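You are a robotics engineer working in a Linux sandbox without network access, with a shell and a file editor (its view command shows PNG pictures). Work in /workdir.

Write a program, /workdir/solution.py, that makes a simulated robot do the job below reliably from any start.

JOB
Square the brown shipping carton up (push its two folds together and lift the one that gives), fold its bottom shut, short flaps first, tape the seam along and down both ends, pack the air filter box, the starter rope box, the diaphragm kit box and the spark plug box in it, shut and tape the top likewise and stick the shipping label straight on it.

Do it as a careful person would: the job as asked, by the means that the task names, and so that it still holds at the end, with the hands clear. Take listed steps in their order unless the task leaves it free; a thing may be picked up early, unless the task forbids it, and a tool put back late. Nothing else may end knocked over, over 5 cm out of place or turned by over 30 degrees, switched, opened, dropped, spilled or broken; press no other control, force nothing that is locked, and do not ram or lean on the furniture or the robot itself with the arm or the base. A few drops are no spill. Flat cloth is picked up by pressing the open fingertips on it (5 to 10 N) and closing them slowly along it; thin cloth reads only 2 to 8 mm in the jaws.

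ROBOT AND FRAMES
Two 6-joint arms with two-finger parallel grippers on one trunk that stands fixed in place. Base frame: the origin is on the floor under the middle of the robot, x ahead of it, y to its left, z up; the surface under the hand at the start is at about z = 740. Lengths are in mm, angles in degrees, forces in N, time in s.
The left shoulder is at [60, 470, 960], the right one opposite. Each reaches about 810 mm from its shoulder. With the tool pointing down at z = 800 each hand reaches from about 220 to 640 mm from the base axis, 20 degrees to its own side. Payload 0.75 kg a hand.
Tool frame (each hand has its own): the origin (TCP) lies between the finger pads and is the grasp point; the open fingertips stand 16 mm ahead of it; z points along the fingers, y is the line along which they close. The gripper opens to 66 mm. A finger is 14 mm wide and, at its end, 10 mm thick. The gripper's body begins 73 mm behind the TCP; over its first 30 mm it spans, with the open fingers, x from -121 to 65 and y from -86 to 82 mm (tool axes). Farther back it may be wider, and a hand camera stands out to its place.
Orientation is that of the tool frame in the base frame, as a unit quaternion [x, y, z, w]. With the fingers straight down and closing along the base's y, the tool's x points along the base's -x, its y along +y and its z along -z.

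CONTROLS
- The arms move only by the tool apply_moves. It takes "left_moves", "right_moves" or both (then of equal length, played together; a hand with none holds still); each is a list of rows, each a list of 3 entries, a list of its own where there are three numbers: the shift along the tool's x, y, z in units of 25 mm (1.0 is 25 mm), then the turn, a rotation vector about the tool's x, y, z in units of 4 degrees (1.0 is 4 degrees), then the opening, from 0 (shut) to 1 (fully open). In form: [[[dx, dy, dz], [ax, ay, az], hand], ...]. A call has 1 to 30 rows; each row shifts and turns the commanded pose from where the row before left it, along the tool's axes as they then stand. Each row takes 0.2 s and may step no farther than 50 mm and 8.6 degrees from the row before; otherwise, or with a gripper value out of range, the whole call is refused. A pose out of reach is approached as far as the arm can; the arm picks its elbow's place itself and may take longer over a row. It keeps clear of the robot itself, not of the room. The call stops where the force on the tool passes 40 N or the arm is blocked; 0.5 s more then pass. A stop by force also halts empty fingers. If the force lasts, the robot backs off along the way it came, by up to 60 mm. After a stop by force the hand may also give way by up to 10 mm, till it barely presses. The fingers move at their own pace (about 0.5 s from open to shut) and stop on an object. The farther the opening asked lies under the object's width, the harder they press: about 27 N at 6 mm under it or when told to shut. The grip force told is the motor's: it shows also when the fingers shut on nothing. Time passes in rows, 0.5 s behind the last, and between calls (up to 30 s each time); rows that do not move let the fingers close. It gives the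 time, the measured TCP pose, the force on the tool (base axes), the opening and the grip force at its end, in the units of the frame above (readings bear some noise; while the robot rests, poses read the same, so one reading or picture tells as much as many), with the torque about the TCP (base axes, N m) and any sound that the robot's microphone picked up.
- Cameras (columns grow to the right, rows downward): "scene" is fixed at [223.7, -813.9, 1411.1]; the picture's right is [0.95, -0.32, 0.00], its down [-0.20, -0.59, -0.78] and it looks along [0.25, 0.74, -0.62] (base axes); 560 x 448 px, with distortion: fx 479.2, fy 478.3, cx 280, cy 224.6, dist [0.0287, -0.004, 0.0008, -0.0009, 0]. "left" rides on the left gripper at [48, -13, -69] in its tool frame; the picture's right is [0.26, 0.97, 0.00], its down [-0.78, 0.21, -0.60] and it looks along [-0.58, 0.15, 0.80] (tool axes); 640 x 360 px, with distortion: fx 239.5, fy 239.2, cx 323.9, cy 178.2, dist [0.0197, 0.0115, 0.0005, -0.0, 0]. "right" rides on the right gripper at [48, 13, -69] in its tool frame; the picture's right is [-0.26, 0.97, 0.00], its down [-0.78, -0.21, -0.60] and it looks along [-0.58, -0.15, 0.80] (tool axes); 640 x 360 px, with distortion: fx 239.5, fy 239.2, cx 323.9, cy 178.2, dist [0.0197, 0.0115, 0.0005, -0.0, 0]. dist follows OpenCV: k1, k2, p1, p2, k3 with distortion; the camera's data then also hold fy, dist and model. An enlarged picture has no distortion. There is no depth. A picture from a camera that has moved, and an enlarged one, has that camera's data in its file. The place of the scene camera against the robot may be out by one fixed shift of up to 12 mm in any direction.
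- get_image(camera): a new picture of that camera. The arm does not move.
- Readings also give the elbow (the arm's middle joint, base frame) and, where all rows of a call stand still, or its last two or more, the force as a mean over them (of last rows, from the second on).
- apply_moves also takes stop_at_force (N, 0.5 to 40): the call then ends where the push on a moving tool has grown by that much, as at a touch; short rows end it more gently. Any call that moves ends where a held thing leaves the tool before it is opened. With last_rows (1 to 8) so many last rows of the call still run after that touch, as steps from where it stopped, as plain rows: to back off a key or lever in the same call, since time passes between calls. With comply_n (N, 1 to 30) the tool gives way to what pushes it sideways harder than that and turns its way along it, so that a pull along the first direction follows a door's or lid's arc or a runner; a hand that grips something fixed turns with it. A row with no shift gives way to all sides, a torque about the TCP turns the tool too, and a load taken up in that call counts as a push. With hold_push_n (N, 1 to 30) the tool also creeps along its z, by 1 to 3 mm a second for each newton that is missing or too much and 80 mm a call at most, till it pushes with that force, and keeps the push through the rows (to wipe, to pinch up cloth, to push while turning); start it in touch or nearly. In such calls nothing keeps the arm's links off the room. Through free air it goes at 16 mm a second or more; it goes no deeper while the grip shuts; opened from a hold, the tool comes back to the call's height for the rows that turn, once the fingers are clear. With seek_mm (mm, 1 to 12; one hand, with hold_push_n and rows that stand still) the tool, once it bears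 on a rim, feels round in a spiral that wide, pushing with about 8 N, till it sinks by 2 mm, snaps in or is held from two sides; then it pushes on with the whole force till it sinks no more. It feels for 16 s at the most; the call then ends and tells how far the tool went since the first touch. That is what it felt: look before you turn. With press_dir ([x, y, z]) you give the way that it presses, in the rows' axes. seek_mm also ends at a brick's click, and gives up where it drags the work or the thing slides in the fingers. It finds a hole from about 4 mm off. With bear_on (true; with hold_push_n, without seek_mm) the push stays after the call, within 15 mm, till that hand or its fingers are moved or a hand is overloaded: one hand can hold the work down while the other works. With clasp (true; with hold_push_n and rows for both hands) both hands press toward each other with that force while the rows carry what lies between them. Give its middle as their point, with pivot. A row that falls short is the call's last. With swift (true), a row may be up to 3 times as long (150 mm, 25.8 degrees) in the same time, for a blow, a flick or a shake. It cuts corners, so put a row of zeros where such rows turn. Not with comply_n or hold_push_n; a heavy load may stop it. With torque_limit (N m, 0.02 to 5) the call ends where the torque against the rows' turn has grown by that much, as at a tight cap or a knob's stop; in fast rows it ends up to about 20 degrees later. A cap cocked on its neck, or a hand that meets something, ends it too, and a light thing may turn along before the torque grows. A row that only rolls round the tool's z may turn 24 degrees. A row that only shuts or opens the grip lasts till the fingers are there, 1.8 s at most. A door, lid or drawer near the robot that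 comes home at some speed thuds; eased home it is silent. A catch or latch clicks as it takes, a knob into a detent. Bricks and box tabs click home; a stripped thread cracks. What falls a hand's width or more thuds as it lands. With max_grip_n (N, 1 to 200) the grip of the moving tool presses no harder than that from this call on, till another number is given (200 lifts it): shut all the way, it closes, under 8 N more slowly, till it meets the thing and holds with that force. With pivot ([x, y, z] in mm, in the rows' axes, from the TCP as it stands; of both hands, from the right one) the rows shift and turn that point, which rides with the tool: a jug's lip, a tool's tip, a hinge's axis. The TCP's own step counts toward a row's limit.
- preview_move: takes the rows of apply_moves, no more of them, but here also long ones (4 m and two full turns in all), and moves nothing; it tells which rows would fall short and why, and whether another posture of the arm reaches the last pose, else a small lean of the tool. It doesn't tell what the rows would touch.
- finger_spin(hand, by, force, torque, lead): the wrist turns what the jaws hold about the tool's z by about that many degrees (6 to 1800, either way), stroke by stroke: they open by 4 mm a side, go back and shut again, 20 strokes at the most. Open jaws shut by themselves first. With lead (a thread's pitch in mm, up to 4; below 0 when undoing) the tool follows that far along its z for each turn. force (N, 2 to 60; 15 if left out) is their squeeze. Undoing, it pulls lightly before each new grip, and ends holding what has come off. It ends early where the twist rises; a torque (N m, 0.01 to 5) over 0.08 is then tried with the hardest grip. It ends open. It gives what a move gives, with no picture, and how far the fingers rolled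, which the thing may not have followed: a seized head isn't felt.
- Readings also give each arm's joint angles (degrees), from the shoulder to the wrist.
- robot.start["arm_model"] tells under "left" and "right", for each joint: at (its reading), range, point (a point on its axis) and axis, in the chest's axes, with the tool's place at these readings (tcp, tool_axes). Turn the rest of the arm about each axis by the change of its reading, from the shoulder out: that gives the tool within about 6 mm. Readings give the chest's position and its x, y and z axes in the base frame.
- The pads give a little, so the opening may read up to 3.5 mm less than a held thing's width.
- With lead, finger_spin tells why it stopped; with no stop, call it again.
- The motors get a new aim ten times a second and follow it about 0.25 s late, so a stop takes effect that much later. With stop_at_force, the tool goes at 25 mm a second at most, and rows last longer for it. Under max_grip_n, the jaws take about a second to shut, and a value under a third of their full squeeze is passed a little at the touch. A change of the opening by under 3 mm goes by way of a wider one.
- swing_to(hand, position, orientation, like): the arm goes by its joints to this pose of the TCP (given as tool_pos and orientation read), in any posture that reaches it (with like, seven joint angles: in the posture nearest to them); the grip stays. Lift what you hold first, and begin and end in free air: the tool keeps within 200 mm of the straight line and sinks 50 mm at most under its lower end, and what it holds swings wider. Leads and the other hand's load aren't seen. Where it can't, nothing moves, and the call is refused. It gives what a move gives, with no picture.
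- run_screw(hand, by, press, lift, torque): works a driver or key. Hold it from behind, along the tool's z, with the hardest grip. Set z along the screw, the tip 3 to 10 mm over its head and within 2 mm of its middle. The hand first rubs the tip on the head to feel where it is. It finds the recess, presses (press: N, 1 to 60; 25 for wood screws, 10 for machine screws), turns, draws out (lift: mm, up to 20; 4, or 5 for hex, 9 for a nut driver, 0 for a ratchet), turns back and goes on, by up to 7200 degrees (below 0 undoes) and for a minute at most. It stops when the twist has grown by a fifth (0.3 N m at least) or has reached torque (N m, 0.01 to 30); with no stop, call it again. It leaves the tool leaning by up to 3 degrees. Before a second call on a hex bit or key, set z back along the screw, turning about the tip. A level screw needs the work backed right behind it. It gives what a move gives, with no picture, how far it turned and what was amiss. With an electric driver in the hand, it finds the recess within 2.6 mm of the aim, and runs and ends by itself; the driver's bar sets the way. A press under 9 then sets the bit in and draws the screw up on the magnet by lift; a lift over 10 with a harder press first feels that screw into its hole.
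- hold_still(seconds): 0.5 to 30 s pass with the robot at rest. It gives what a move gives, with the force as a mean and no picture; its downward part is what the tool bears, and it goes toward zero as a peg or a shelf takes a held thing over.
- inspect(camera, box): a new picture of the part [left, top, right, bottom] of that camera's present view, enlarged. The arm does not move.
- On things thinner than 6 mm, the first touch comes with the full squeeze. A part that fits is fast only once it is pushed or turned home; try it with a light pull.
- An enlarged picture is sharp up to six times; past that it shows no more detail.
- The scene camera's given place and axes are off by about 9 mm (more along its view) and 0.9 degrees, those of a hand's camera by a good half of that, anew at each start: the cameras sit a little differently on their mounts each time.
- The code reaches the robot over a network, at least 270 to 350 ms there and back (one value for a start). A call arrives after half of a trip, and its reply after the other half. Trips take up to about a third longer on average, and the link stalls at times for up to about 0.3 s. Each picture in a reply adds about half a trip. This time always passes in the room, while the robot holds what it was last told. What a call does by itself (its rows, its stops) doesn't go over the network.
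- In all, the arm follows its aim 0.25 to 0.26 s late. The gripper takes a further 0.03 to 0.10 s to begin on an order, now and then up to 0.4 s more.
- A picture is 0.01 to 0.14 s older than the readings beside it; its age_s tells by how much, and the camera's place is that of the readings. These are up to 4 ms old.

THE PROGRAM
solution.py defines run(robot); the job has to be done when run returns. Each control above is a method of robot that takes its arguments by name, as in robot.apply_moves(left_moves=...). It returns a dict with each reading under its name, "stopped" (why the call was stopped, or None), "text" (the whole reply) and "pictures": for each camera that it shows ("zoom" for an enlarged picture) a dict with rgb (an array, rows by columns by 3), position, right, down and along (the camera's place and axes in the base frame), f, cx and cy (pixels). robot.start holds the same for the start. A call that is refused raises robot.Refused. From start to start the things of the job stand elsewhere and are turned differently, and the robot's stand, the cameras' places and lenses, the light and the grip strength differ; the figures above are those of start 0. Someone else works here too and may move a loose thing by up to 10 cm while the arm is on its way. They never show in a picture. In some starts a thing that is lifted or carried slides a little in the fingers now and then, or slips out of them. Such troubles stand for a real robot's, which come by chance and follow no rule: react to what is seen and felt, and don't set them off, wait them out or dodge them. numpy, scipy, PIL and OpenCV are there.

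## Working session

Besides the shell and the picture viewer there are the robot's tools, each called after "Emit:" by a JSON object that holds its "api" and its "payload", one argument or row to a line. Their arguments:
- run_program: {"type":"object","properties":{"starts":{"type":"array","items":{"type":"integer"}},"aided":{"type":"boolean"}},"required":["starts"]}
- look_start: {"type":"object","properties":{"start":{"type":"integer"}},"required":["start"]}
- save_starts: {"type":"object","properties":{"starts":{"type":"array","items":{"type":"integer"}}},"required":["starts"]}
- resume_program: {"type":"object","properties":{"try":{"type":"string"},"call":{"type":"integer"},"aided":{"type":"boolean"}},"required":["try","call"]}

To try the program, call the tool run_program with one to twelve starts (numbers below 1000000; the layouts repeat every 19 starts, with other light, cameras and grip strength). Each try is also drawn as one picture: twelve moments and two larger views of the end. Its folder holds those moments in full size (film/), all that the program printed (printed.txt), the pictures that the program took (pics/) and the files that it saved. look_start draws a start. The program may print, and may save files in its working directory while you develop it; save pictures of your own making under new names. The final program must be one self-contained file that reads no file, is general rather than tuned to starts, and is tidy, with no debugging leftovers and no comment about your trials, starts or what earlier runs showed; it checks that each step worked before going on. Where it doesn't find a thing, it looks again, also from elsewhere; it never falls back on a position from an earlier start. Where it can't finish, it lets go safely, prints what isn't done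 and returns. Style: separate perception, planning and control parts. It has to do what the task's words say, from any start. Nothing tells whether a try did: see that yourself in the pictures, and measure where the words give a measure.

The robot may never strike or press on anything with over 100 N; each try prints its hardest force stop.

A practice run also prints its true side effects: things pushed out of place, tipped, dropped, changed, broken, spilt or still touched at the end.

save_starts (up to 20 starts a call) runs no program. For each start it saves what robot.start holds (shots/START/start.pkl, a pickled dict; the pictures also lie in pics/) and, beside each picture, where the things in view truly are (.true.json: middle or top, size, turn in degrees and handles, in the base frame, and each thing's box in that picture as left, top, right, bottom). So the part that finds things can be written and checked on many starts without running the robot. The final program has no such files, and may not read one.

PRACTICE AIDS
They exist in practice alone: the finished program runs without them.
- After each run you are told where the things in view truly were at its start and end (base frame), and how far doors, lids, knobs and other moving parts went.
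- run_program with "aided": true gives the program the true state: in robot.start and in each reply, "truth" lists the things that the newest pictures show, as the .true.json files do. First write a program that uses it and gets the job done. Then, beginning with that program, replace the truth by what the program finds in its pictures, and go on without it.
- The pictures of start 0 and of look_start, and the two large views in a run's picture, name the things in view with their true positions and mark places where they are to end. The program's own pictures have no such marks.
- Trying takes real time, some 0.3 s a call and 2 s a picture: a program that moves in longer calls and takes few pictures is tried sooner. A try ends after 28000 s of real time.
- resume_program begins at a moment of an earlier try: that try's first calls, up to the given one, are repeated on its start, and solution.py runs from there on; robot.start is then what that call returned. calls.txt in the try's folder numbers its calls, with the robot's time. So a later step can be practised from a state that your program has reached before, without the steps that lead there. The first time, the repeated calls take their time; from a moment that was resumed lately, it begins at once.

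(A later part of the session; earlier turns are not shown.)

```bash
cd /workdir; cat src/d_control.py
```

```text
# ======================================================================================
# Control
# ======================================================================================

# The joints' stiffness (N m a degree), their friction (degrees), and the sag and added friction
# (degrees) that come with each metre of the arm's overhang.
STIFFNESS = vec(1.3, 4.6, 4.8, 0.65, 1.5, 0.15)
FRICTION = vec(0.17, 0.12, 0.34, 0.2, 0.22, 0.19)
SAG, LOAD_FRICTION = vec(0, 1.22, 0.85, 2.72, 1.35, 0), vec(0, 0.77, 0.24, 0, 0, 0)
SHOULDER, ELBOW, WRIST = 1, 2, 4
ARM_WEIGHT, SHOULDER_TORQUE = 10.5, 15.0
ROW_STEP, ROW_TURN, ROWS_PER_CALL = 49.0, 8.4, 30


class Stopped(Failure):
    """The robot ended a move early."""


class Arm:
    """One arm: takes true poses and turns them into rows for the robot."""

    def __init__(self, hand, start):
        self.hand, self.calibration = hand, Calibration(hand)
        self.update(start)
        self.ordered = self.read          # the pose that the robot has been told
        self.aim = self.joints.copy()     # the true joint angles that are wanted
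        self.lean = np.zeros(6)           # the share of each joint's friction that the order makes up for
        self.trim = np.zeros(6)           # what the order adds for sag that the model misses
        self.contact = TIP * UP           # the point, in tool axes, with which it pushes
        self.push = np.zeros(3)           # the force with which it pushes there
        self.weight = None                # a held thing's centre of mass in tool axes, and its weight
        self.load = ()                    # points on the held thing, in tool axes
        self.opening = min(self.width, FULL_OPENING)

    def update(self, reply):
        def value(name):
            return reply[f"{self.hand}_{name}"]

        self.read = Pose(value("tool_pos"), Rotation.from_quat(value("orientation")).as_matrix())
        self.joints = np.delete(np.array(value("joint angles"), float), 2)
        self.force = np.array(reply.get(f"{self.hand}_mean force", value("contact_force")), float)
        self.width = float(value("width"))

    def set_calibration(self, calibration):
        self.aim = self.aim + calibration.joint_zero - self.calibration.joint_zero
        self.calibration = calibration

    def pose_at(self, q):
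        return forward(self.hand, q).shifted(self.calibration.base_shift)

    @property
    def pose(self):
        """Where the tool truly is."""
        return self.calibration.tool(self.read, self.joints)

    @property
    def touch(self):
        """Where the point with which it pushes truly is."""
        return self.pose @ self.contact

    @property
    def goal(self):
        """Where the tool is wanted."""
        return self.pose_at(self.aim)

    def solve(self, pose, near=None, room=1.5):
        """True joint angles for a true pose, or None."""
        near = self.aim if near is None else near
        found = [q for q in postures(self.hand, pose.shifted(-self.calibration.base_shift))
                 if joint_room(q - self.calibration.joint_zero) >= room]
        return min(found, key=lambda q: np.abs(q - near)[3:].sum(), default=None)

    def trace(self, path, near=None, room=1.5, partly=False):
        """Joint angles along a path of poses. Where a pose is out of reach or the wrist would flip,
        it gives None, or with partly it stays at the last pose that it reaches."""
        track = [self.aim if near is None else near]
        for pose in path:
            q = self.solve(pose, track[-1], room)
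            if q is None or np.abs(q - track[-1]).max() > 70:
                return (track + track[-1:] * len(path))[1:len(path) + 1] if partly else None
            track.append(q)
        return track[1:]

    def burden(self, q):
        """For each joint, the arm's own overhang (m) and the torque that a held thing asks."""
        elbow, wrist, tool = arm_points(self.hand, q)
        overhang = sum(joint_torques(self.hand, q, point, weight * UP) * (np.arange(6) < count)
                       for point, weight, count in ((elbow, 0.8, 2), (wrist, 1.0, 3), (tool.pos, 0.7, 6)))
        middle, weight = self.weight or (np.zeros(3), 0.0)
        return overhang, joint_torques(self.hand, q, tool @ middle, weight * UP)

    def strain(self, q):
        """The torque that the shoulder bears, as a part of the most that it can lift."""
        overhang, held = self.burden(q)
        return -(ARM_WEIGHT * overhang[SHOULDER] + held[SHOULDER]) / SHOULDER_TORQUE

    def order_for(self, q, last):
        """The pose to order so that the joints, with their sag and friction, go from last to q."""
        self.lean = np.where(np.abs(q - last) > 0.1, np.sign(q - last), self.lean)
        self.aim = q
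        overhang, held = self.burden(q)
        motors = q - self.calibration.joint_zero + self.trim + SAG * overhang
        motors += self.lean * (FRICTION + LOAD_FRICTION * np.abs(overhang))
        motors += (held + joint_torques(self.hand, q, forward(self.hand, q) @ self.contact, self.push)) / STIFFNESS
        return forward(self.hand, np.clip(motors, JOINT_RANGE[:, 0] + 0.3, JOINT_RANGE[:, 1] - 0.3))

    def rows_needed(self, start, goal):
        """A strained shoulder and a nearly straight elbow can only move slowly."""
        return max((start[SHOULDER] - goal[SHOULDER]) / (1.0 if self.strain(start) > 0.9 else 6.0),
                   abs(goal[ELBOW] - start[ELBOW]) / np.interp(start[ELBOW], (40, 90), (2.5, 9.0)))

    def row_to(self, pose):
        step = self.ordered.inv() @ pose
        self.ordered = pose
        return [(step.pos / 25).tolist(), (rotvec_of(step.rot) / 4).tolist(), float(np.clip(self.opening / FULL_OPENING, 0, 1))]

    @property
    def stand(self):
        """The true joint angles."""
        q = self.solve(self.pose, self.joints, room=-30)
        return self.joints + self.calibration.joint_zero if q is None else q


class Rig:
    """Both arms, the cameras and the microphone."""

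    def __init__(self, robot):
        self.robot = robot
        self.arms = {hand: Arm(hand, robot.start) for hand in HANDS}
        self.left, self.right = self.arms["left"], self.arms["right"]
        self.reply, self.sounds = robot.start, []

    def take(self, reply):
        self.reply = reply
        for arm in self.arms.values():
            arm.update(reply)
        for sounds in re.findall(r"^heard: (.*)$", reply["text"], re.MULTILINE):
            self.sounds += re.findall(r"\w+", sounds)
        return reply

    def play(self, tracks, openings=None, pushes=None, **options):
        """Runs joint tracks together, each with its pushes; all three go by hand.

        A stop also slackens the other arm, so that is told its order again. After a stop by
        force of an arm that is stretched out, where friction reads as force, it goes on.
        """
        for hand, opening in (openings or {}).items():
            self.arms[hand].opening = opening
        count = max(len(track) for track in tracks.values())
        stations = [{self.arms[hand]: (track[min(k, len(track) - 1)], pushes[hand][k] if pushes else np.zeros(3))
                     for hand, track in tracks.items()} for k in range(count)]
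        for _ in range(4):
            stopped, reached = self.send(stations, options)
            if not stopped:
                return
            stations = stations[reached:]
            for arm in self.arms.values():
                if arm.hand not in tracks:
                    self.send([{arm: (arm.aim, arm.push)}], {})
            if "passed its limit" not in stopped or all(arm.aim[ELBOW] > 80 for arm in stations[0]):
                break
        raise Stopped(stopped)

    def send(self, stations, options):
        """Sends the rows for the stations. Gives the reason of a stop, or None, and the station it was bound for."""
        arms = list(stations[0])
        orders, bound_for = {arm: [arm.ordered] for arm in arms}, [0]
        last = {arm: arm.aim if arm.push.any() else arm.stand for arm in arms}
        for k, station in enumerate(stations):
            ends, parts = {}, 1
            for arm, (q, push) in station.items():
                slow, arm.push = arm.rows_needed(arm.aim, q), push
                ends[arm] = arm.order_for(q, last[arm])
                last[arm] = np.where(np.abs(q - last[arm]) > 0.1, q, last[arm])
                parts = max(parts, int(max(slow, *np.divide(orders[arm][-1].gap(ends[arm]), (ROW_STEP, ROW_TURN)))) + 1)
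            bound_for += [k] * parts
            for arm in arms:
                orders[arm] += [orders[arm][-1].toward(ends[arm], part / parts) for part in range(1, parts + 1)]
        for first in range(0, len(bound_for) - 1, ROWS_PER_CALL):
            moves = {f"{arm.hand}_moves": [arm.row_to(pose) for pose in orders[arm][first + 1:first + 1 + ROWS_PER_CALL]]
                     for arm in arms}
            reply = self.take(self.robot.apply_moves(**moves, **options))
            stopped = reply["stopped"] or next((f"{key}: {reply[key]}" for key in reply if "out of reach" in key), None)
            if stopped:
                row = re.search(r"row (\d+)", stopped)
                k = min(first + (int(row.group(1)) if row else ROWS_PER_CALL), len(bound_for) - 1)
                for arm in self.arms.values():
                    arm.ordered = arm.read if "measured one" in stopped else orders[arm][k] if arm in arms else arm.ordered
                for arm in arms:
                    arm.aim, arm.push = arm.stand, np.zeros(3)
                return stopped, bound_for[k]
        return None, len(stations)

    def swing(self, hand, q):
        """A short move by the joints, through free air. It tells the order outright, where rows only tell changes.

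        The robot refuses some poses, so it offers others near it.
        """
        arm, nudges = self.arms[hand], (np.zeros(6), vec(0, 0, -3, 0, 0, 0), vec(2, 0, 0, 9, 0, -9), vec(-2, -2, 0, -9, 0, 9))
        for goal in (q + size * nudge for size in (1, 2) for nudge in nudges):
            order = arm.order_for(goal, arm.stand)
            with contextlib.suppress(self.robot.Refused):
                reply = self.take(self.robot.swing_to(hand=hand, position=order.pos.tolist(), like=np.insert(goal, 2, 0).tolist(),
                                                      orientation=Rotation.from_matrix(order.rot).as_quat().tolist()))
                arm.ordered = order
                if reply["stopped"]:
                    arm.ordered, arm.aim = arm.read, arm.stand
                    raise Stopped(reply["stopped"])
                return
        arm.aim = arm.stand
        self.play({hand: [q]})

    def travel(self, hand, track, opening=None):
        """Runs a joint track through free air. Rows cannot steer a nearly straight wrist, so it swings across there."""
        openings = None if opening is None else {hand: opening}
        stretches = [(straight, list(part)) for straight, part in itertools.groupby(track, key=lambda q: abs(q[WRIST]) < 13)]
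        for k, (straight, part) in enumerate(stretches):
            if not straight:
                self.play({hand: part}, openings)
            else:
                for q in part[5:-2:6] + [stretches[k + 1][1][0] if k + 1 < len(stretches) else part[-1]]:
                    self.swing(hand, q)
        if stretches[-1][0]:
            self.play({hand: track[-1:]}, openings)

    def move(self, step=20.0, turn=6.0, openings=None, partly=False, **stations):
        """Moves the named hands together along straight lines through their stations.

        A station is a pose, or a pose and the force with which the hand pushes there.
        """
        keys = {hand: [(self.arms[hand].goal, self.arms[hand].push)] +
                [key if isinstance(key, tuple) else (key, np.zeros(3)) for key in stations[hand]] for hand in stations}
        paths, pushes = {hand: [] for hand in keys}, {hand: [] for hand in keys}
        for k in range(1, len(next(iter(keys.values())))):
            count = max(len(line(keys[hand][k - 1][0], keys[hand][k][0], step=step, turn=turn)) for hand in keys)
            for hand in keys:
                (start, before), (end, after) = keys[hand][k - 1:k + 1]
                paths[hand] += [start.toward(end, part / count) for part in range(1, count + 1)]
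                pushes[hand] += list(np.linspace(before, after, count + 1)[1:])
        tracks = {hand: self.arms[hand].trace(path, partly=partly) for hand, path in paths.items()}
        for hand, track in tracks.items():
            if track is None:
                raise Failure(f"the {hand} hand cannot reach along its way to {paths[hand][-1].pos.round()}")
        self.play(tracks, openings, pushes)

    def grip(self, hand, opening, rows=4, **options):
        """Opens or shuts the fingers and gives their opening."""
        arm = self.arms[hand]
        self.play({hand: [arm.aim] * rows}, {hand: opening}, {hand: [arm.push] * rows}, **options)
        return arm.width

    def settle(self, *hands, within=1.5, tries=3):
        """In free air, trims the orders till the tools are where they are wanted."""
        for _ in range(tries):
            off = [self.arms[h] for h in hands if max(np.divide(self.arms[h].pose.gap(self.arms[h].goal), (1, 0.5))) > within]
            if not off:
                return
            for arm in off:
                arm.trim = arm.trim + 0.6 * np.clip(arm.aim - arm.stand, -3, 3)
            self.play({arm.hand: [arm.aim] for arm in off})

    def wait(self, seconds):
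        self.take(self.robot.hold_still(seconds=seconds))

    def look(self, hand):
        """A new picture of the hand's camera, with its calibrated pose."""
        view, arm = View(self.robot.get_image(camera=hand)["pictures"][hand]), self.arms[hand]
        view.hand, view.read, view.joints, view.tool, view.opening = hand, arm.read, arm.joints, arm.pose, arm.width
        view.pose = arm.calibration.camera(view.told, arm.read, arm.joints)
        return view
```

```bash
cd /workdir; sed -n 1,330p src/e_plan.py
```

```text
# ======================================================================================
# Planning: free space and routes
# ======================================================================================

def tip_at(point, axes):
    """The tool pose whose fingertips' middle is at that point."""
    return Pose(point, axes).advanced(-TIP)


def leaning(way, lean, x):
    """Tool axes that point down and lean by so much toward that level way."""
    return axes_from(way * sind(lean) - UP * cosd(lean), x=x)


def gripper_points(opening):
    """Points on the gripper's outside, in tool axes, the fingertips' eight first."""
    fingers = np.stack([finger_points(opening, side) for side in (1, -1)], 1).reshape(-1, 3)
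    rail = [(x, y, z) for x in (-23, 23) for y in (-84, -42, 0, 42, 84) for z in (-73, -98)]
    cameras = ([(68, y, z) for y in (-30, 0, 30) for z in (-66, -95)] +
               [(x, y, z) for x in (-70, -121) for y in (-22, 22) for z in (-100, -145)])
    return np.concatenate([fingers, rail, cameras])


def arm_balls(hand, q, opening, load=()):
    """Balls that stand for the arm, its gripper and the points (in tool axes) of what it holds."""
    elbow, wrist, tool = arm_points(hand, q)
    points = tool @ np.concatenate([gripper_points(opening), np.reshape(load, (-1, 3))])
    links = np.concatenate([np.linspace(tool @ vec(0, 0, -115), wrist, 4), np.linspace(wrist, elbow, 9)[1:],
                            np.linspace(elbow, shoulder(hand), 8)[1:]])
    return np.concatenate([points, links]), np.r_[np.zeros(len(points)), np.full(len(links), 40.0)]


def trunk_room(arm, q):
    """How far the hand is from where the robot, going by its readings, stops it near its plate and its arms' stands."""
    points, radii = (part[:-13] for part in arm_balls(arm.hand, q - arm.calibration.joint_zero, FULL_OPENING))
    x, y, z = points.T
    over = np.array([(x - 177, z - 828), (np.hypot(x - 60, np.abs(y) - 470) - 101, z - 906)])
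    return (np.linalg.norm(np.maximum(over, 0), axis=1) + np.minimum(over.max(1), 0) - 0.85 * radii).min() - 12


class Space:
    """What the arms must keep clear of: the table, blocks (each a pose and half sizes) and each other."""

    def __init__(self, blocks, arms=()):
        self.middles = np.array([pose.pos for pose, _ in blocks]).reshape(-1, 1, 3)
        self.axes = np.array([pose.rot for pose, _ in blocks]).reshape(-1, 3, 3)
        self.halves = np.array([half for _, half in blocks]).reshape(-1, 1, 3)
        self.arms = {arm.hand: arm_balls(arm.hand, arm.aim, arm.opening, arm.load) for arm in arms}

    def distances(self, points):
        """Each point's distance from each block."""
        over = np.abs((points - self.middles) @ self.axes) - self.halves
        return np.linalg.norm(np.maximum(over, 0), axis=2) + np.minimum(over.max(2), 0)

    def off(self, points):
        """Each point's distance from the nearest block."""
        return self.distances(points).min(0, initial=500.0)

    def lets_pass(self, before, after, margin):
        """Whether points that have moved keep the margin from each block, or at least what they had of it."""
        return (self.distances(after).min(1) > np.minimum(self.distances(before).min(1) - 2, margin)).all()

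    def clearance(self, arm, q, opening=None, table=True):
        """The arm's least distance from anything."""
        points, radii = arm_balls(arm.hand, q, arm.opening if opening is None else opening, arm.load)
        least = (np.minimum(self.off(points), points[:, 2] - TABLE if table else np.inf) - radii).min()
        for hand, (others, other_radii) in self.arms.items():
            if hand != arm.hand:
                least = min(least, (cdist(points, others) - radii[:, None] - other_radii).min() - 25)
        return min(least, trunk_room(arm, q))


def lifted(arm, q, by):
    """The posture with the tool straight over its place, by so much or as far as it goes."""
    for _ in range(int(by // 30)):
        higher = arm.solve(arm.pose_at(q).shifted(30 * UP), q)
        if higher is None or np.abs(higher - q).max() > 20:
            break
        q = higher
    return q


# What is kept clear of before the table has been seen: all that is low, and all that is far.
UNSEEN = [(Pose((600, 0, TABLE)), vec(400, 900, 85)), (Pose((880, 0, TABLE)), vec(190, 900, 270))]


def rest_posture(hand):
    return inverse(hand, Pose((340, 480 * SIDE[hand], 1040), POINTING_DOWN))


def route(arm, goal, space, margin=30.0, opening=None):
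    """A joint track to the goal posture that keeps the margin, or the most of it that its ends allow."""
    def clearance(q):
        return space.clearance(arm, q, opening)

    def track_via(*stations):
        stations = [arm.aim, *stations, goal]
        return [q for a, b in zip(stations, stations[1:]) if np.abs(a - b).max() > 0.01 for q in joint_line(arm.hand, a, b)]

    def candidates():
        rest = rest_posture(arm.hand)
        yield ()
        for first, last in ((60, 60), (0, 120), (120, 0), (120, 120), (210, 210)):
            yield lifted(arm, arm.aim, first), lifted(arm, goal, last)
        for first, last in ((60, 60), (150, 150)):
            yield lifted(arm, arm.aim, first), rest, lifted(arm, goal, last)
        for first, last in ((60, 60), (150, 150), (240, 150)):
            ends = lifted(arm, arm.aim, first), lifted(arm, goal, last)
            yield ends[0], *(np.r_[rest[:3], end[3:]] for end in ends), ends[1]
        dice = np.random.default_rng(0)
        for spread in np.linspace(8, 45, 70):
            ends = lifted(arm, arm.aim, dice.choice((0, 60, 150))), lifted(arm, goal, dice.choice((0, 60, 150)))
            middle = np.mean(ends, axis=0) + spread * (dice.normal(size=6) * (0.6, 0.6, 0.6, 1, 1, 1) - (0, 0.7, 0, 0, 0, 0))
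            if joint_room(middle) > 6 and middle[2] > 60 and arm_points(arm.hand, middle)[1][0] > 170:
                yield ends[0], middle, ends[1]

    ends = [(arm.pose_at(q), clearance(q)) for q in (arm.aim, goal)]

    def shortfall(q, before):
        if q[SHOULDER] < before[SHOULDER] and arm.strain(before) > 0.975:
            return margin
        tool = arm.pose_at(q)
        return min(margin, *(room - 3 + 0.2 * np.dot(tool.gap(end), (1, 2)) for end, room in ends)) - clearance(q)

    best, least = None, 0.6 * margin
    for stations in candidates():
        track, worst = track_via(*stations) or [goal], 0.0
        for before, q in zip([arm.aim] + track, track):
            worst = max(worst, shortfall(q, before))
            if worst >= least:
                break
        if worst < least:
            best, least = track, worst
        if least <= 0:
            break
    return best


# ======================================================================================
# Planning: where to look from
# ======================================================================================

def camera_mount(hand):
    s = SIDE[hand]
    return Pose((48, -13 * s, -70), axes_from((-0.574, 0.154 * s, 0.804), x=(0.259 * s, 0.966, 0)))


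def looking_at(hand, target, distance, azimuth, dip, roll=0.0, high=0.0):
    """The tool pose whose camera sees the target from that far, looking that way and so far down.

    With no roll the fingers point below the line of sight; at 180 they point above it.
    The target shows so many degrees over the picture's middle, where the fingertips end.
    """
    along = rot_z(azimuth) @ rot_y(dip) @ X
    axes = axes_from(along, x=rot_z(azimuth) @ Y) @ rot_z(roll) @ rot_x(-high)
    return Pose(target - distance * along, axes) @ camera_mount(hand).inv()


# Distance, azimuth against the line from the shoulder, dip and roll of the calibration pictures.
CALIBRATION_VIEWS = ((340, -60, 55, -120), (340, 0, 45, -60), (340, 60, 45, -90), (340, 10, 70, 0),
                     (340, 60, 45, 60), (400, 60, 45, 150), (340, 0, 45, 90))


def calibration_postures(arm, middle):
    """Postures of varied joint angles from which the hand's camera sees the flat carton."""
    s, toward = SIDE[arm.hand], middle - shoulder(arm.hand)
    found = []
    for distance, azimuth, dip, roll in CALIBRATION_VIEWS:
        for nearer in range(0, 200, 20):
            target = middle - nearer * unit(toward * (1, 1, 0))
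            pose = looking_at(arm.hand, target, distance, bearing(toward) - s * azimuth, dip, -s * roll)
            q = inverse(arm.hand, pose, room=6)
            if q is not None and q[4] > 12 and abs(q[3]) < 110:
                found.append(q)
                break
    return found


# Dip, turn and share of the wished distance for one look after another.
VIEWPOINTS = ((62, 0, 1.0), (52, 35, 1.15), (52, -35, 1.15), (75, 0, 1.35))


def viewpoints(arm, target, distance, azimuth, dip, space, high=12.0):
    """Free postures from which the camera sees the target, the nearest to the wished one first."""
    found = []
    for turn, tilt, roll in itertools.product((0, -15, 15, -30, 30), (0, 12, -12), range(-90, 91, 30)):
        q = arm.solve(looking_at(arm.hand, target, distance, azimuth + turn, min(dip + tilt, 89), roll, high), UPRIGHT_WRIST, room=5)
        if q is not None and abs(q[3]) < 125:
            found.append((abs(turn) + abs(tilt) + 0.15 * abs(roll) + 0.05 * np.abs(q - arm.aim).sum() + max(0, 20 - q[4]), q))
    return (q for _, q in sorted(found, key=lambda pair: pair[0]) if space.clearance(arm, q, FULL_OPENING) > 30)


# ======================================================================================
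# Planning: raising the flat carton. Poses are in its axes.
# ======================================================================================

BRACE_OPENING, FOLD_LANE = 45.0, -15.0
OVERBEND, MOST_OVERBEND, SQUARE = 135, 143, 85
LOWER_TIP, UPPER_TIP = vec(0, BRACE_OPENING / 2, TIP), vec(0, -BRACE_OPENING / 2 - 6, TIP)
FLAT_BLOCK = Pose((FLAT_MIDDLE, 0, FLAT_TOP / 2)), vec(FLAT_RIGHT - FLAT_MIDDLE, FLAT_HALF_WIDTH, FLAT_TOP / 2)
FLAT_FACE = corners(vec(FLAT_RIGHT - FLAT_MIDDLE - 4, FLAT_HALF_WIDTH - 4, 0))[::2] + (FLAT_MIDDLE, 0, 10)


def flat_level(x):
    return np.interp(x, (FLAT_LEFT, 40), (2 * CARD, FLAT_TOP))


def sliding(hand, y):
    """The open hand presses on its end of the flat carton, so far off its middle."""
    x = -65 if hand == "left" else 205
    return tip_at(vec(x, y, flat_level(x) + 1), leaning(SIDE[hand] * X, 25, -SIDE[hand] * X))


def plan_sliding(arm, flats, space):
    """The hold nearest to the middle with which the hand has room on the flat carton at all these places."""
    def room(hold):
        track = [arm.solve((flat @ hold).shifted(height * UP), UPRIGHT_WRIST) for flat in flats for height in (0, 45)]
        return min(-500 if q is None else space.clearance(arm, q, BRACE_OPENING, table=False) for q in track)

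    return max((sliding(arm.hand, y) for y in (0, 22, -22, 44, 66, 88)), key=lambda hold: min(room(hold), 20))


def on_end_wall(side, corner, radius, off):
    """A point so far up the left (-1) or right (1) wall, and so far outside it."""
    return vec(side * (HALF_LENGTH + off * sind(corner)) + radius * cosd(corner), FOLD_LANE,
               CARD + radius * sind(corner) - side * off * cosd(corner))


def bracing(corner, back=0.0):
    """The open left hand stops the left fold with its lower finger, and later the left wall with the upper."""
    axes = leaning(X, np.interp(corner, (0, 16, 55, 120), (22, 26, 55, 60)), -Y)
    if corner <= 55:
        return Pose((-112 - back, FOLD_LANE, np.interp(corner, (16, 55), (3, 8))), axes) @ Pose(-LOWER_TIP)
    radius, slack = np.interp(corner, (55, 115, 125, 135, 146), (58, 62, 69, 82, 108)), np.interp(corner, (124, 146), (0, 9))
    return Pose(on_end_wall(-1, corner, radius, CARD + slack + back), axes) @ Pose(-UPPER_TIP)


def raising(corner, back=0.0, lean=26.0):
    """The shut right hand pushes on the right fold and lifts it."""
    point = on_end_wall(1, corner, np.interp(corner, (20, 50), (152, 138)), np.interp(corner, (0, 20, 50, 90, 120), (2, 4, 7, 5.5, 4.5)))
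    return tip_at(point + back * X, leaning(-X, np.interp(corner, (16, 70), (lean, 70)), X))


def corner_past_square(height):
    """The corner angle past square at which the raising hand's fingertips are so high over the table."""
    angles = np.arange(160.0, 99.0, -5.0)
    return np.interp(height, [(raising(angle) @ (TIP * UP))[2] for angle in angles], angles)


def raising_room(arms, flat, space):
    """The least room that the carton and the arms have when it is raised there; below 0 if it cannot be."""
    cartons = [Carton.lying(flat, corner) for corner in (0, 10, 20, 30, 45, 90)]
    room = space.off(np.concatenate([carton.rim() for carton in cartons])).min()
    corners_passed = (0, 16, 32, 48, 64, 80, 96, 112, OVERBEND)
    for hand, pose, opening in (("right", raising, 0), ("left", bracing, BRACE_OPENING)):
        if room < 0:
            break
        path = [flat @ pose(0, 15)] + [flat @ pose(corner) for corner in corners_passed]
        track = arms[hand].trace(line(path[0], *path, step=60, turn=12), arms[hand].solve(path[0], UPRIGHT_WRIST, -90), room=6)
        if track is None or min(q[ELBOW] for q in track) < 45:
            return -1.0
        room = min(room, 2 * track_room(track), *(space.clearance(arms[hand], q, opening, table=False) for q in track))
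    return room


def plan_raising(arms, flat, space):
    """The place nearest to the flat carton's own where there is room to raise it, or the one with the most."""
    shifts = itertools.product(range(-120, 151, 15), range(-120, 181, 15), range(-49, 50, 7))
    shifts = [(dx, dy, turn) for dx, dy, turn in shifts if 365 <= flat.pos[0] + dx <= 470 and -110 <= flat.pos[1] + dy <= 150
              and (turn == 0 or abs(flat.yaw + turn + 92) < 18)]
    best, most, rim = None, 5.0, Carton.lying(Pose(), 0).rim()
    for dx, dy, turn in sorted(shifts, key=lambda shift: np.linalg.norm(np.multiply(shift, (1, 1, 4))))[:500]:
        place = on_table(flat.pos[0] + dx, flat.pos[1] + dy, flat.yaw + turn)
        passes = all(space.lets_pass(flat @ rim, flat.toward(place, part) @ rim, 4) for part in (0.25, 0.5, 0.75))
        room = raising_room(arms, place, space) if passes else -1
        if room > (12 if dx == dy == turn == 0 else 20):
            return place
        if room > most:
            best, most = place, room
    return best


# ======================================================================================
# Planning: carrying the carton between both hands
# ======================================================================================

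CLASP_OPENING = 40.0
EASY_SPOT, TURNING_SPOT, PACKING_SPOT = (400, 20, -85), (410, 30, -90), (395, 75, -90)


def carry_path(carton, goal):
    """Poses that lift the carton just clear of the table, take it over to the goal and set it down."""
    shape = carton.moved(Pose()).points()
    way = [carton.pose] + line(carton.pose, goal, step=20)
    rise = max(TABLE + 14 - (pose @ shape)[:, 2].min() + pose.pos[2] for pose in way)
    start, end = (Pose((*pose.pos[:2], rise), pose.rot) for pose in (carton.pose, goal))
    return line(carton.pose, start, end, goal.shifted(8 * UP), step=20) + line(goal.shifted(8 * UP), goal, step=4)


def clasp_pose(hand, carton, middle, around, pitch):
    """The tool pose, in the carton's axes, with both fingertips on the end wall about that (y, z).

    The wrist stands out from the carton's long axis toward "around" (0 is along y, 90 along z).
    """
    inward, out = SIDE[hand] * X, vec(0, cosd(around), sind(around))
    point = vec(-middle[0] * cosd(carton.corner), *middle) - inward * (HALF_OUTSIDE[0] + 4 * sind(pitch))
    return tip_at(point, axes_from(inward * cosd(pitch) - out * sind(pitch), x=-out))


def track_room(track):
    """How far a joint track keeps from the ends of the ranges and from a straight wrist."""
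    bend = np.array([q[4] for q in track])
    return min(2 * min(map(joint_room, track)), (bend * np.sign(bend[0])).min())


def plan_clasp(arm, carton, path, space):
    """The hold, in the carton's axes, with which the arm best follows the carton's path.

    Gives it with the posture to begin in, or None.
    """
    up = unit((carton.pose.rot[2] + path[-1].rot[2])[1:])
    middle = np.clip(45 * up, (-34, -12), (34, 12))
    panels, back = Space(list(carton.moved(Pose()).panels().values())), -30 * SIDE[arm.hand] * X
    best, most = None, 3.0
    holds = [*itertools.product(range(-180, 180, 15), (30, 45, 15, 0), (0,)), *itertools.product((0, -15, 15), (45, 52), (16,))]
    for turn, pitch, higher in holds:
        if higher and most > 12:
            break
```

```bash
cd /workdir; sed -n 331,600p src/e_plan.py
```

```text
        hold = clasp_pose(arm.hand, carton, middle + higher * up, bearing(up) + turn, pitch)
        if panels.off(hold @ gripper_points(CLASP_OPENING)[8:]).min() < 6:
            continue
        poses = [carton.pose @ hold.shifted(back)] + [pose @ hold for pose in [carton.pose] + path[::2]] + [path[-1] @ hold.shifted(back)]
        for start in postures(arm.hand, poses[0]):
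            track = arm.trace(poses, start)
            room = min(track_room(track), 28 - 0.02 * np.abs(track[0] - arm.aim).sum()) if track else 0
            if room > most:
                room = min(room, *(space.clearance(arm, q, CLASP_OPENING) for q in track))
            if room > most:
                best, most = (hold, track[0]), room
    return best


# ======================================================================================
# Planning: flaps and tape. Poses are in the standing carton's axes: x right, y away, z up.
# ======================================================================================

LID, END = HALF_OUTSIDE[2], HALF_OUTSIDE[0]
HOLDING = leaning(X, 16, -Y)
STRADDLE = 36.0


def on_flap(out, angle, radius, off=CARD / 2, along=0.0):
    """A point so far from the hinge of the flap on that side, and so far outside the middle of its card."""
    wall, hinge, sideways = (HALF_LENGTH, SHORT_HINGE, Y) if out[0] else (HALF_WIDTH, LONG_HINGE, X)
    return (out * (wall + CARD / 2 - radius * sind(angle) + off * cosd(angle)) +
            UP * (hinge + radius * cosd(angle) + off * sind(angle)) + along * sideways)


def folding_left(angle):
    """The open left hand pushes the left short flap with one finger; the other passes over it."""
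    point = on_flap(-X, angle, np.interp(angle, (0, 60, 90), (60, 62, 66)), along=34)
    return tip_at(point + 34 * HOLDING[:, 1] * np.sign(HOLDING[0, 1]), HOLDING)


def holding_short(depth):
    """The open left hand has a finger on each short flap."""
    return tip_at(vec(7, 34, SHORT_HINGE - depth), HOLDING)


def folding_right(angle):
    point = on_flap(X, angle, np.interp(angle, (0, 45, 100), (62, 56, 42)), 4, along=-5)
    return tip_at(point, leaning(rot_z(np.interp(angle, (0, 60), (-35, 0))) @ -X, 46, -X))


def folding_near(angle):
    """The open right hand pushes the near long flap with its upper finger; the lower ends on the wall."""
    axes = leaning(Y, 40, X)
    point = on_flap(-Y, angle, np.interp(angle, (0, 30, 60, 90), (66, 60, 50, 48)), np.interp(angle, (0, 50), (5.5, 2)), along=15)
    return tip_at(point - 33 * axes[:, 1] * np.sign(axes[2, 1]), axes)


def folding_far(angle):
    """The left hand pushes the far long flap with one finger; the other ends on the near flap."""
    point = on_flap(Y, angle, np.interp(angle, (0, 45, 90), (64, 62, 74.75 - STRADDLE / 2)), np.interp(angle, (0, 90), (2, 4)), along=-25)
    return tip_at(point - Y * (STRADDLE / 2 + np.interp(angle, (0, 90), (0, 2))), leaning(X, 46, X))


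def holding_aside():
    """The shut left hand presses on the far flap, clear of the tape gun's way."""
    way = rot_z(-40) @ X
    return tip_at(vec(-58, 54, LID + 3), leaning(way, 60, way))


def spreading(hand, angle):
    """The shut hand pushes a long flap outward: the left one the far flap, the right one the near."""
    s = SIDE[hand]
    return tip_at(on_flap(s * Y, angle, 58, -np.interp(angle, (-60, 0), (5, 7))), leaning(s * X, 45, -s * X))


GUN_GRIP = Pose((-62, HANDLE[1], -10), rot_y(12) @ POINTING_DOWN)
TAPE_LEG, FIRST_TILT = 48.0, -25.0
ROLLER_SIDE, ROLLER_LID = END + ROLLER_RADIUS, LID + ROLLER_RADIUS
SEALING_SPOT, SEALING_DRIFTS = (420, -28, -62), (Pose(), Pose((2, 5, 0), rot_z(-1)))
TAPING_START, TAPING_END = vec(30, 20, 110, -165, 55, 20), vec(70, 60, 60, -100, 90, -100)


def gun_at(x, z, tilt, skew=0.0):
    """The gun with its roller's axis at (x, 0, z), travelling to the left; at tilt 0 it points straight down."""
    return Pose((x, 0, z), rot_z(skew) @ axes_from(-Y, x=X * sind(tilt) - UP * cosd(tilt))) @ Pose(-ROLLER)


def plan_taping(arm, at, hold):
    """The least skew with which the arm gets the gun up the right wall, and the most tilt with
    which it gets it down the left one; or None. The hold is the gun's pose in the tool's axes."""
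    def reaches(places, tilt, skew, like):
        track = [arm.solve(at @ gun_at(x, z, tilt, skew) @ hold.inv(), like, room=3) for x, z in places]
        return all(q is not None and np.abs(q - like).max() < 90 and trunk_room(arm, q) > 0 for q in track)

    low = LID - TAPE_LEG
    up = ((ROLLER_SIDE + 30, low + 25), (ROLLER_SIDE + 18, low), (ROLLER_SIDE - 5, low), (ROLLER_SIDE - 5, ROLLER_LID + 8))
    down = ((-ROLLER_SIDE - 5, low + 8), (-ROLLER_SIDE + 4, low + 8), (-ROLLER_SIDE - 5, LID))
    skew = next((skew for skew in range(0, -13, -1) if reaches(up, FIRST_TILT, skew, TAPING_START)), None)
    tilt = next((tilt for tilt in range(52, 43, -2) if reaches(down, tilt, 0, TAPING_END)), None)
    return None if None in (skew, tilt) else (skew, tilt)


def can_seal(arms, at):
    """Whether both arms reach for shutting and taping the carton that stands so."""
    holds = [arms["left"].solve(at @ pose, UPRIGHT_WRIST) for pose in (holding_short(18), folding_far(90), holding_aside())]
    return all(q is not None and q[ELBOW] > 29 for q in holds) and plan_taping(arms["right"], at, GUN_GRIP.inv()) is not None


def plan_sealing(arms, roll, flaps, space):
    """The place and turn at which to shut and tape the carton: with room round it, and well within both arms' reach."""
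    clasp = clasp_pose("right", Carton(Pose()), (0, 12), 90, 45).shifted(30 * X) @ gripper_points(CLASP_OPENING)
    tools = np.concatenate([clasp, gun_at(ROLLER_SIDE + 18, LID - TAPE_LEG, FIRST_TILT) @ gun_points()])
    best, most = None, 0.0
    for x, y, yaw in sorted(itertools.product(range(388, 437, 8), range(-44, 5, 8), (-58, -60, -62, -64)),
                            key=lambda spot: np.abs(np.subtract(spot, SEALING_SPOT) * (1, 1, 3)).sum()):
        carton = Carton.resting(x, y, yaw, roll, flaps)
        room = min(space.off(carton.rim()).min(), space.off(carton.standing @ tools).min() + 8, 28)
        if room > most:
            strays = [Pose(carton.pose.pos + size * np.r_[way[:2], 0], rot_z(yaw + 0.45 * size * way[2]))
                      for size in (3, 6, 9) for way in corners(np.ones(3))]
            room *= np.mean([can_seal(arms, at) for at in strays])
        if room > most:
            best, most = (x, y, yaw), room
    return best


def gun_exit(q):
    """Postures that bring the gun back from the left wall.

    There the shoulder is too weak to lift it, so the elbow lifts it and the wrist folds it in first.
    """
    raised = vec(q[0], q[1], 30, q[3], q[4], q[5])
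    level = vec(q[0], q[1], 30, q[3], q[4] + 15, -140)
    folded = vec(q[0] - 5, q[1], 36, -113, 122, -140)
    return [raised, level, folded, folded + vec(-10, -25, 20, 0, 0, 0), vec(35, 15, 95, -110, 70, -110)]


def gun_points():
    """Points on the tape gun's outside."""
    turns = np.linspace(0, 360, 10, endpoint=False)
    rings = [middle + (radius * cosd(a), radius * sind(a), z) for middle, radius in ((ROLL, ROLL_RADIUS), (ROLLER, ROLLER_RADIUS))
             for a in turns for z in (-29, 29)]
    return np.concatenate([rings, HANDLE + corners(HANDLE_HALF)])


# ======================================================================================
# Planning: the boxes
# ======================================================================================

GRIP_DEPTH, GRIP_SHIFT, FLOOR = 15.0, 10.0, CARD / 2 - SHORT_HINGE
UPRIGHT, ANY_LEAN = (0,), (0, -10, -20, -30)
PILE_END = dict(zip(BOXES, (1, -1, -1, 1)))
WORK_ZONE = Pose((355, 30, TABLE)), vec(200, 235, 100)
BRACING_LANE = Pose((-210, FOLD_LANE, 0)), vec(105, 40, 100)


def box_opening(half):
    return min(FULL_OPENING, 2 * half[1] + 26)


def box_grips(arm, box, space, leans=UPRIGHT):
    """The grips across a box (its pose and half sizes) that the arm has, in the box's axes, each with its posture over it.

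    A grip leans along the box, and an upright one is shifted toward the hand's back.
    """
    pose, half = box
    for lean, turned in itertools.product(leans, (0, 180)):
        grip = tip_at(rot_z(turned) @ vec(GRIP_SHIFT * sind(90 + 3 * lean), 0, half[2] - GRIP_DEPTH), rot_z(turned) @ rot_y(lean) @ POINTING_DOWN)
        path = [(pose @ grip).advanced(by) for by in (-75, -35, 0)] + [(pose @ grip).shifted(55 * UP)]
        start = arm.solve(path[0], UPRIGHT_WRIST, 6)
        track = start is not None and arm.trace(path, start, room=6)
        if track and min(q[ELBOW] for q in track) > 38 and track_room(track) > 12:
            if min(space.clearance(arm, q, box_opening(half), table=False) for q in track) > 1:
                yield grip, track[0]


def packing_blocks():
    """The carton as it will stand for packing."""
    flaps = {(wall, BOTTOM): 90.0 for wall in WALLS} | {(wall, TOP): -35.0 for wall in ("front", "back")}
    return Carton.resting(*PACKING_SPOT, 0, flaps).panels().values()


def plan_parking(arm, half, grip, table, free, space, later):
    """The nearest pose on the free cells where the arm can put the box that it holds so, and later take it upright."""
    places = table.PLACES[free & grown(free, -1)]
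    places = places[(np.linalg.norm(places - shoulder(arm.hand), axis=1) < 620) & (places[:, 0] > 275)]
    for place in sorted(places, key=lambda place: place[0] + 0.7 * place[1]):
        for yaw in (90, -90, 0, 180, 45, -45, 135, -135):
            pose = on_table(*place[:2], yaw, TABLE + half[2])
            if table.all_in(free, footprint(pose, half)) and space.off(footprint(pose, half)).min() > 26:
                track = [arm.solve((pose @ grip).shifted(height * UP), UPRIGHT_WRIST, 8) for height in (0, 60)]
                if all(q is not None and q[WRIST] > 12 and space.clearance(arm, q, box_opening(half), table=False) > 5 for q in track):
                    if any(q[ELBOW] > 48 for _, q in box_grips(arm, (pose, half), later)):
                        return pose
    return None


def dragging(hand, point, lean):
    """The shut hand reaches out and has its fingertips on that point."""
    way = unit((point - shoulder(hand)) * (1, 1, 0))
    return tip_at(point, leaning(way, lean, -way))


def plan_drag(arms, box, space):
    """How a fingertip can draw a far box toward the left arm: the hand, and its first and last pose; or None."""
    pose, half = box
    top, rim = pose.pos + half[2] * UP, footprint(Pose(pose.pos * (1, 1, 0) + UP * (TABLE + 4), pose.rot), half)

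    def reaches(hand, tool):
        stations = [arms[hand].solve(tool.shifted(height * UP), UPRIGHT_WRIST, 3) for height in (0, 40)]
        return all(q is not None and q[ELBOW] > 34 and q[WRIST] > 10 and space.clearance(arms[hand], q, 0) > 3 for q in stations)

    def touching(hand, shift):
        return next((tool for tool in (dragging(hand, top + shift, lean) for lean in (25, 33, 40, 45, 49, 53)) if reaches(hand, tool)), None)

    def remoteness(shift):
        return max(np.linalg.norm((top + shift - shoulder("left"))[:2]), 520) + 0.15 * np.linalg.norm(shift)

    for hand in HANDS:
        start, found = touching(hand, np.zeros(3)), []
        for way in range(70, 211, 10) if start else ():
            for shift in np.outer(range(15, 241, 15), rot_z(way) @ X):
                end = (top + shift)[1] < 330 and space.lets_pass(rim, rim + shift, 8) and touching(hand, shift)
                if not end or not reaches(hand, start.toward(end, 0.5)):
                    break
                found.append((remoteness(shift), end))
        score, end = min(found, key=lambda pair: pair[0], default=(np.inf, None))
        if score < remoteness(np.zeros(3)) - 10:
            return hand, start, end
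    return None


def packing_pose(half, end, level):
    """The tool's pose, in the standing carton's axes, when it lets go of a box over that end's pile."""
    return tip_at(vec(36 * end, 0, max(level + 2 * half[2] - GRIP_DEPTH + 1, LONG_HINGE - 76)), axes_from(-UP, x=end * X))


# ======================================================================================
# Planning: the label
# ======================================================================================

LABEL_PITCH, LABEL_BAR, LABEL_LANE, LABELLING_SPOT = 30.0, -33.0, -26.0, (400, 100, -90)
HELD_LABEL = np.array([(x, y, z) for x in (-38, 38) for y in (-25, 25) for z in (0, 100)], float)


def pinching(roll):
    """The fingers pinch the label's free end, with the camera to one side or the other (1 or -1); in the label's axes."""
    along = Y * cosd(LABEL_PITCH) - UP * sind(LABEL_PITCH)
    return tip_at(LABEL_BAR * Y - 9 * along, axes_from(along, x=roll * X))


def plan_pinch(arm, label, space):
    """The roll with which the arm best pinches the label, and its posture just short of it; or None."""
    found = [(min(space.clearance(arm, q, 50), 30) - 0.02 * np.abs(q - UPRIGHT_WRIST).sum(), roll, q)
             for roll in (1, -1) for q in postures(arm.hand, (label @ pinching(roll)).advanced(-40))
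             if joint_room(q) > 5 and arm.trace(peeling(label, roll), q)]
    return max(found, key=lambda entry: entry[0])[1:] if found else None


def peeling(label, roll):
    """The poses from the pinch on that lift the label off its backing."""
    return [label @ pinching(roll).shifted(by) for by in ((0, 0, 0), (0, 7, 25), (0, 13, 50), (0, 13, 75), (0, -20, 150))]


def laying(roll, x, height):
    """The hand holds the label along the lid, so high over it; in the standing carton's axes."""
    return Pose((x, LABEL_LANE, LID + height), axes_from(-X * cosd(LABEL_PITCH) - UP * sind(LABEL_PITCH), x=roll * Y))


def dabbing(x, height=0.0, lane=LABEL_LANE):
    return tip_at(vec(x, lane, LID + 2 + height), leaning(X, 25, X))
```

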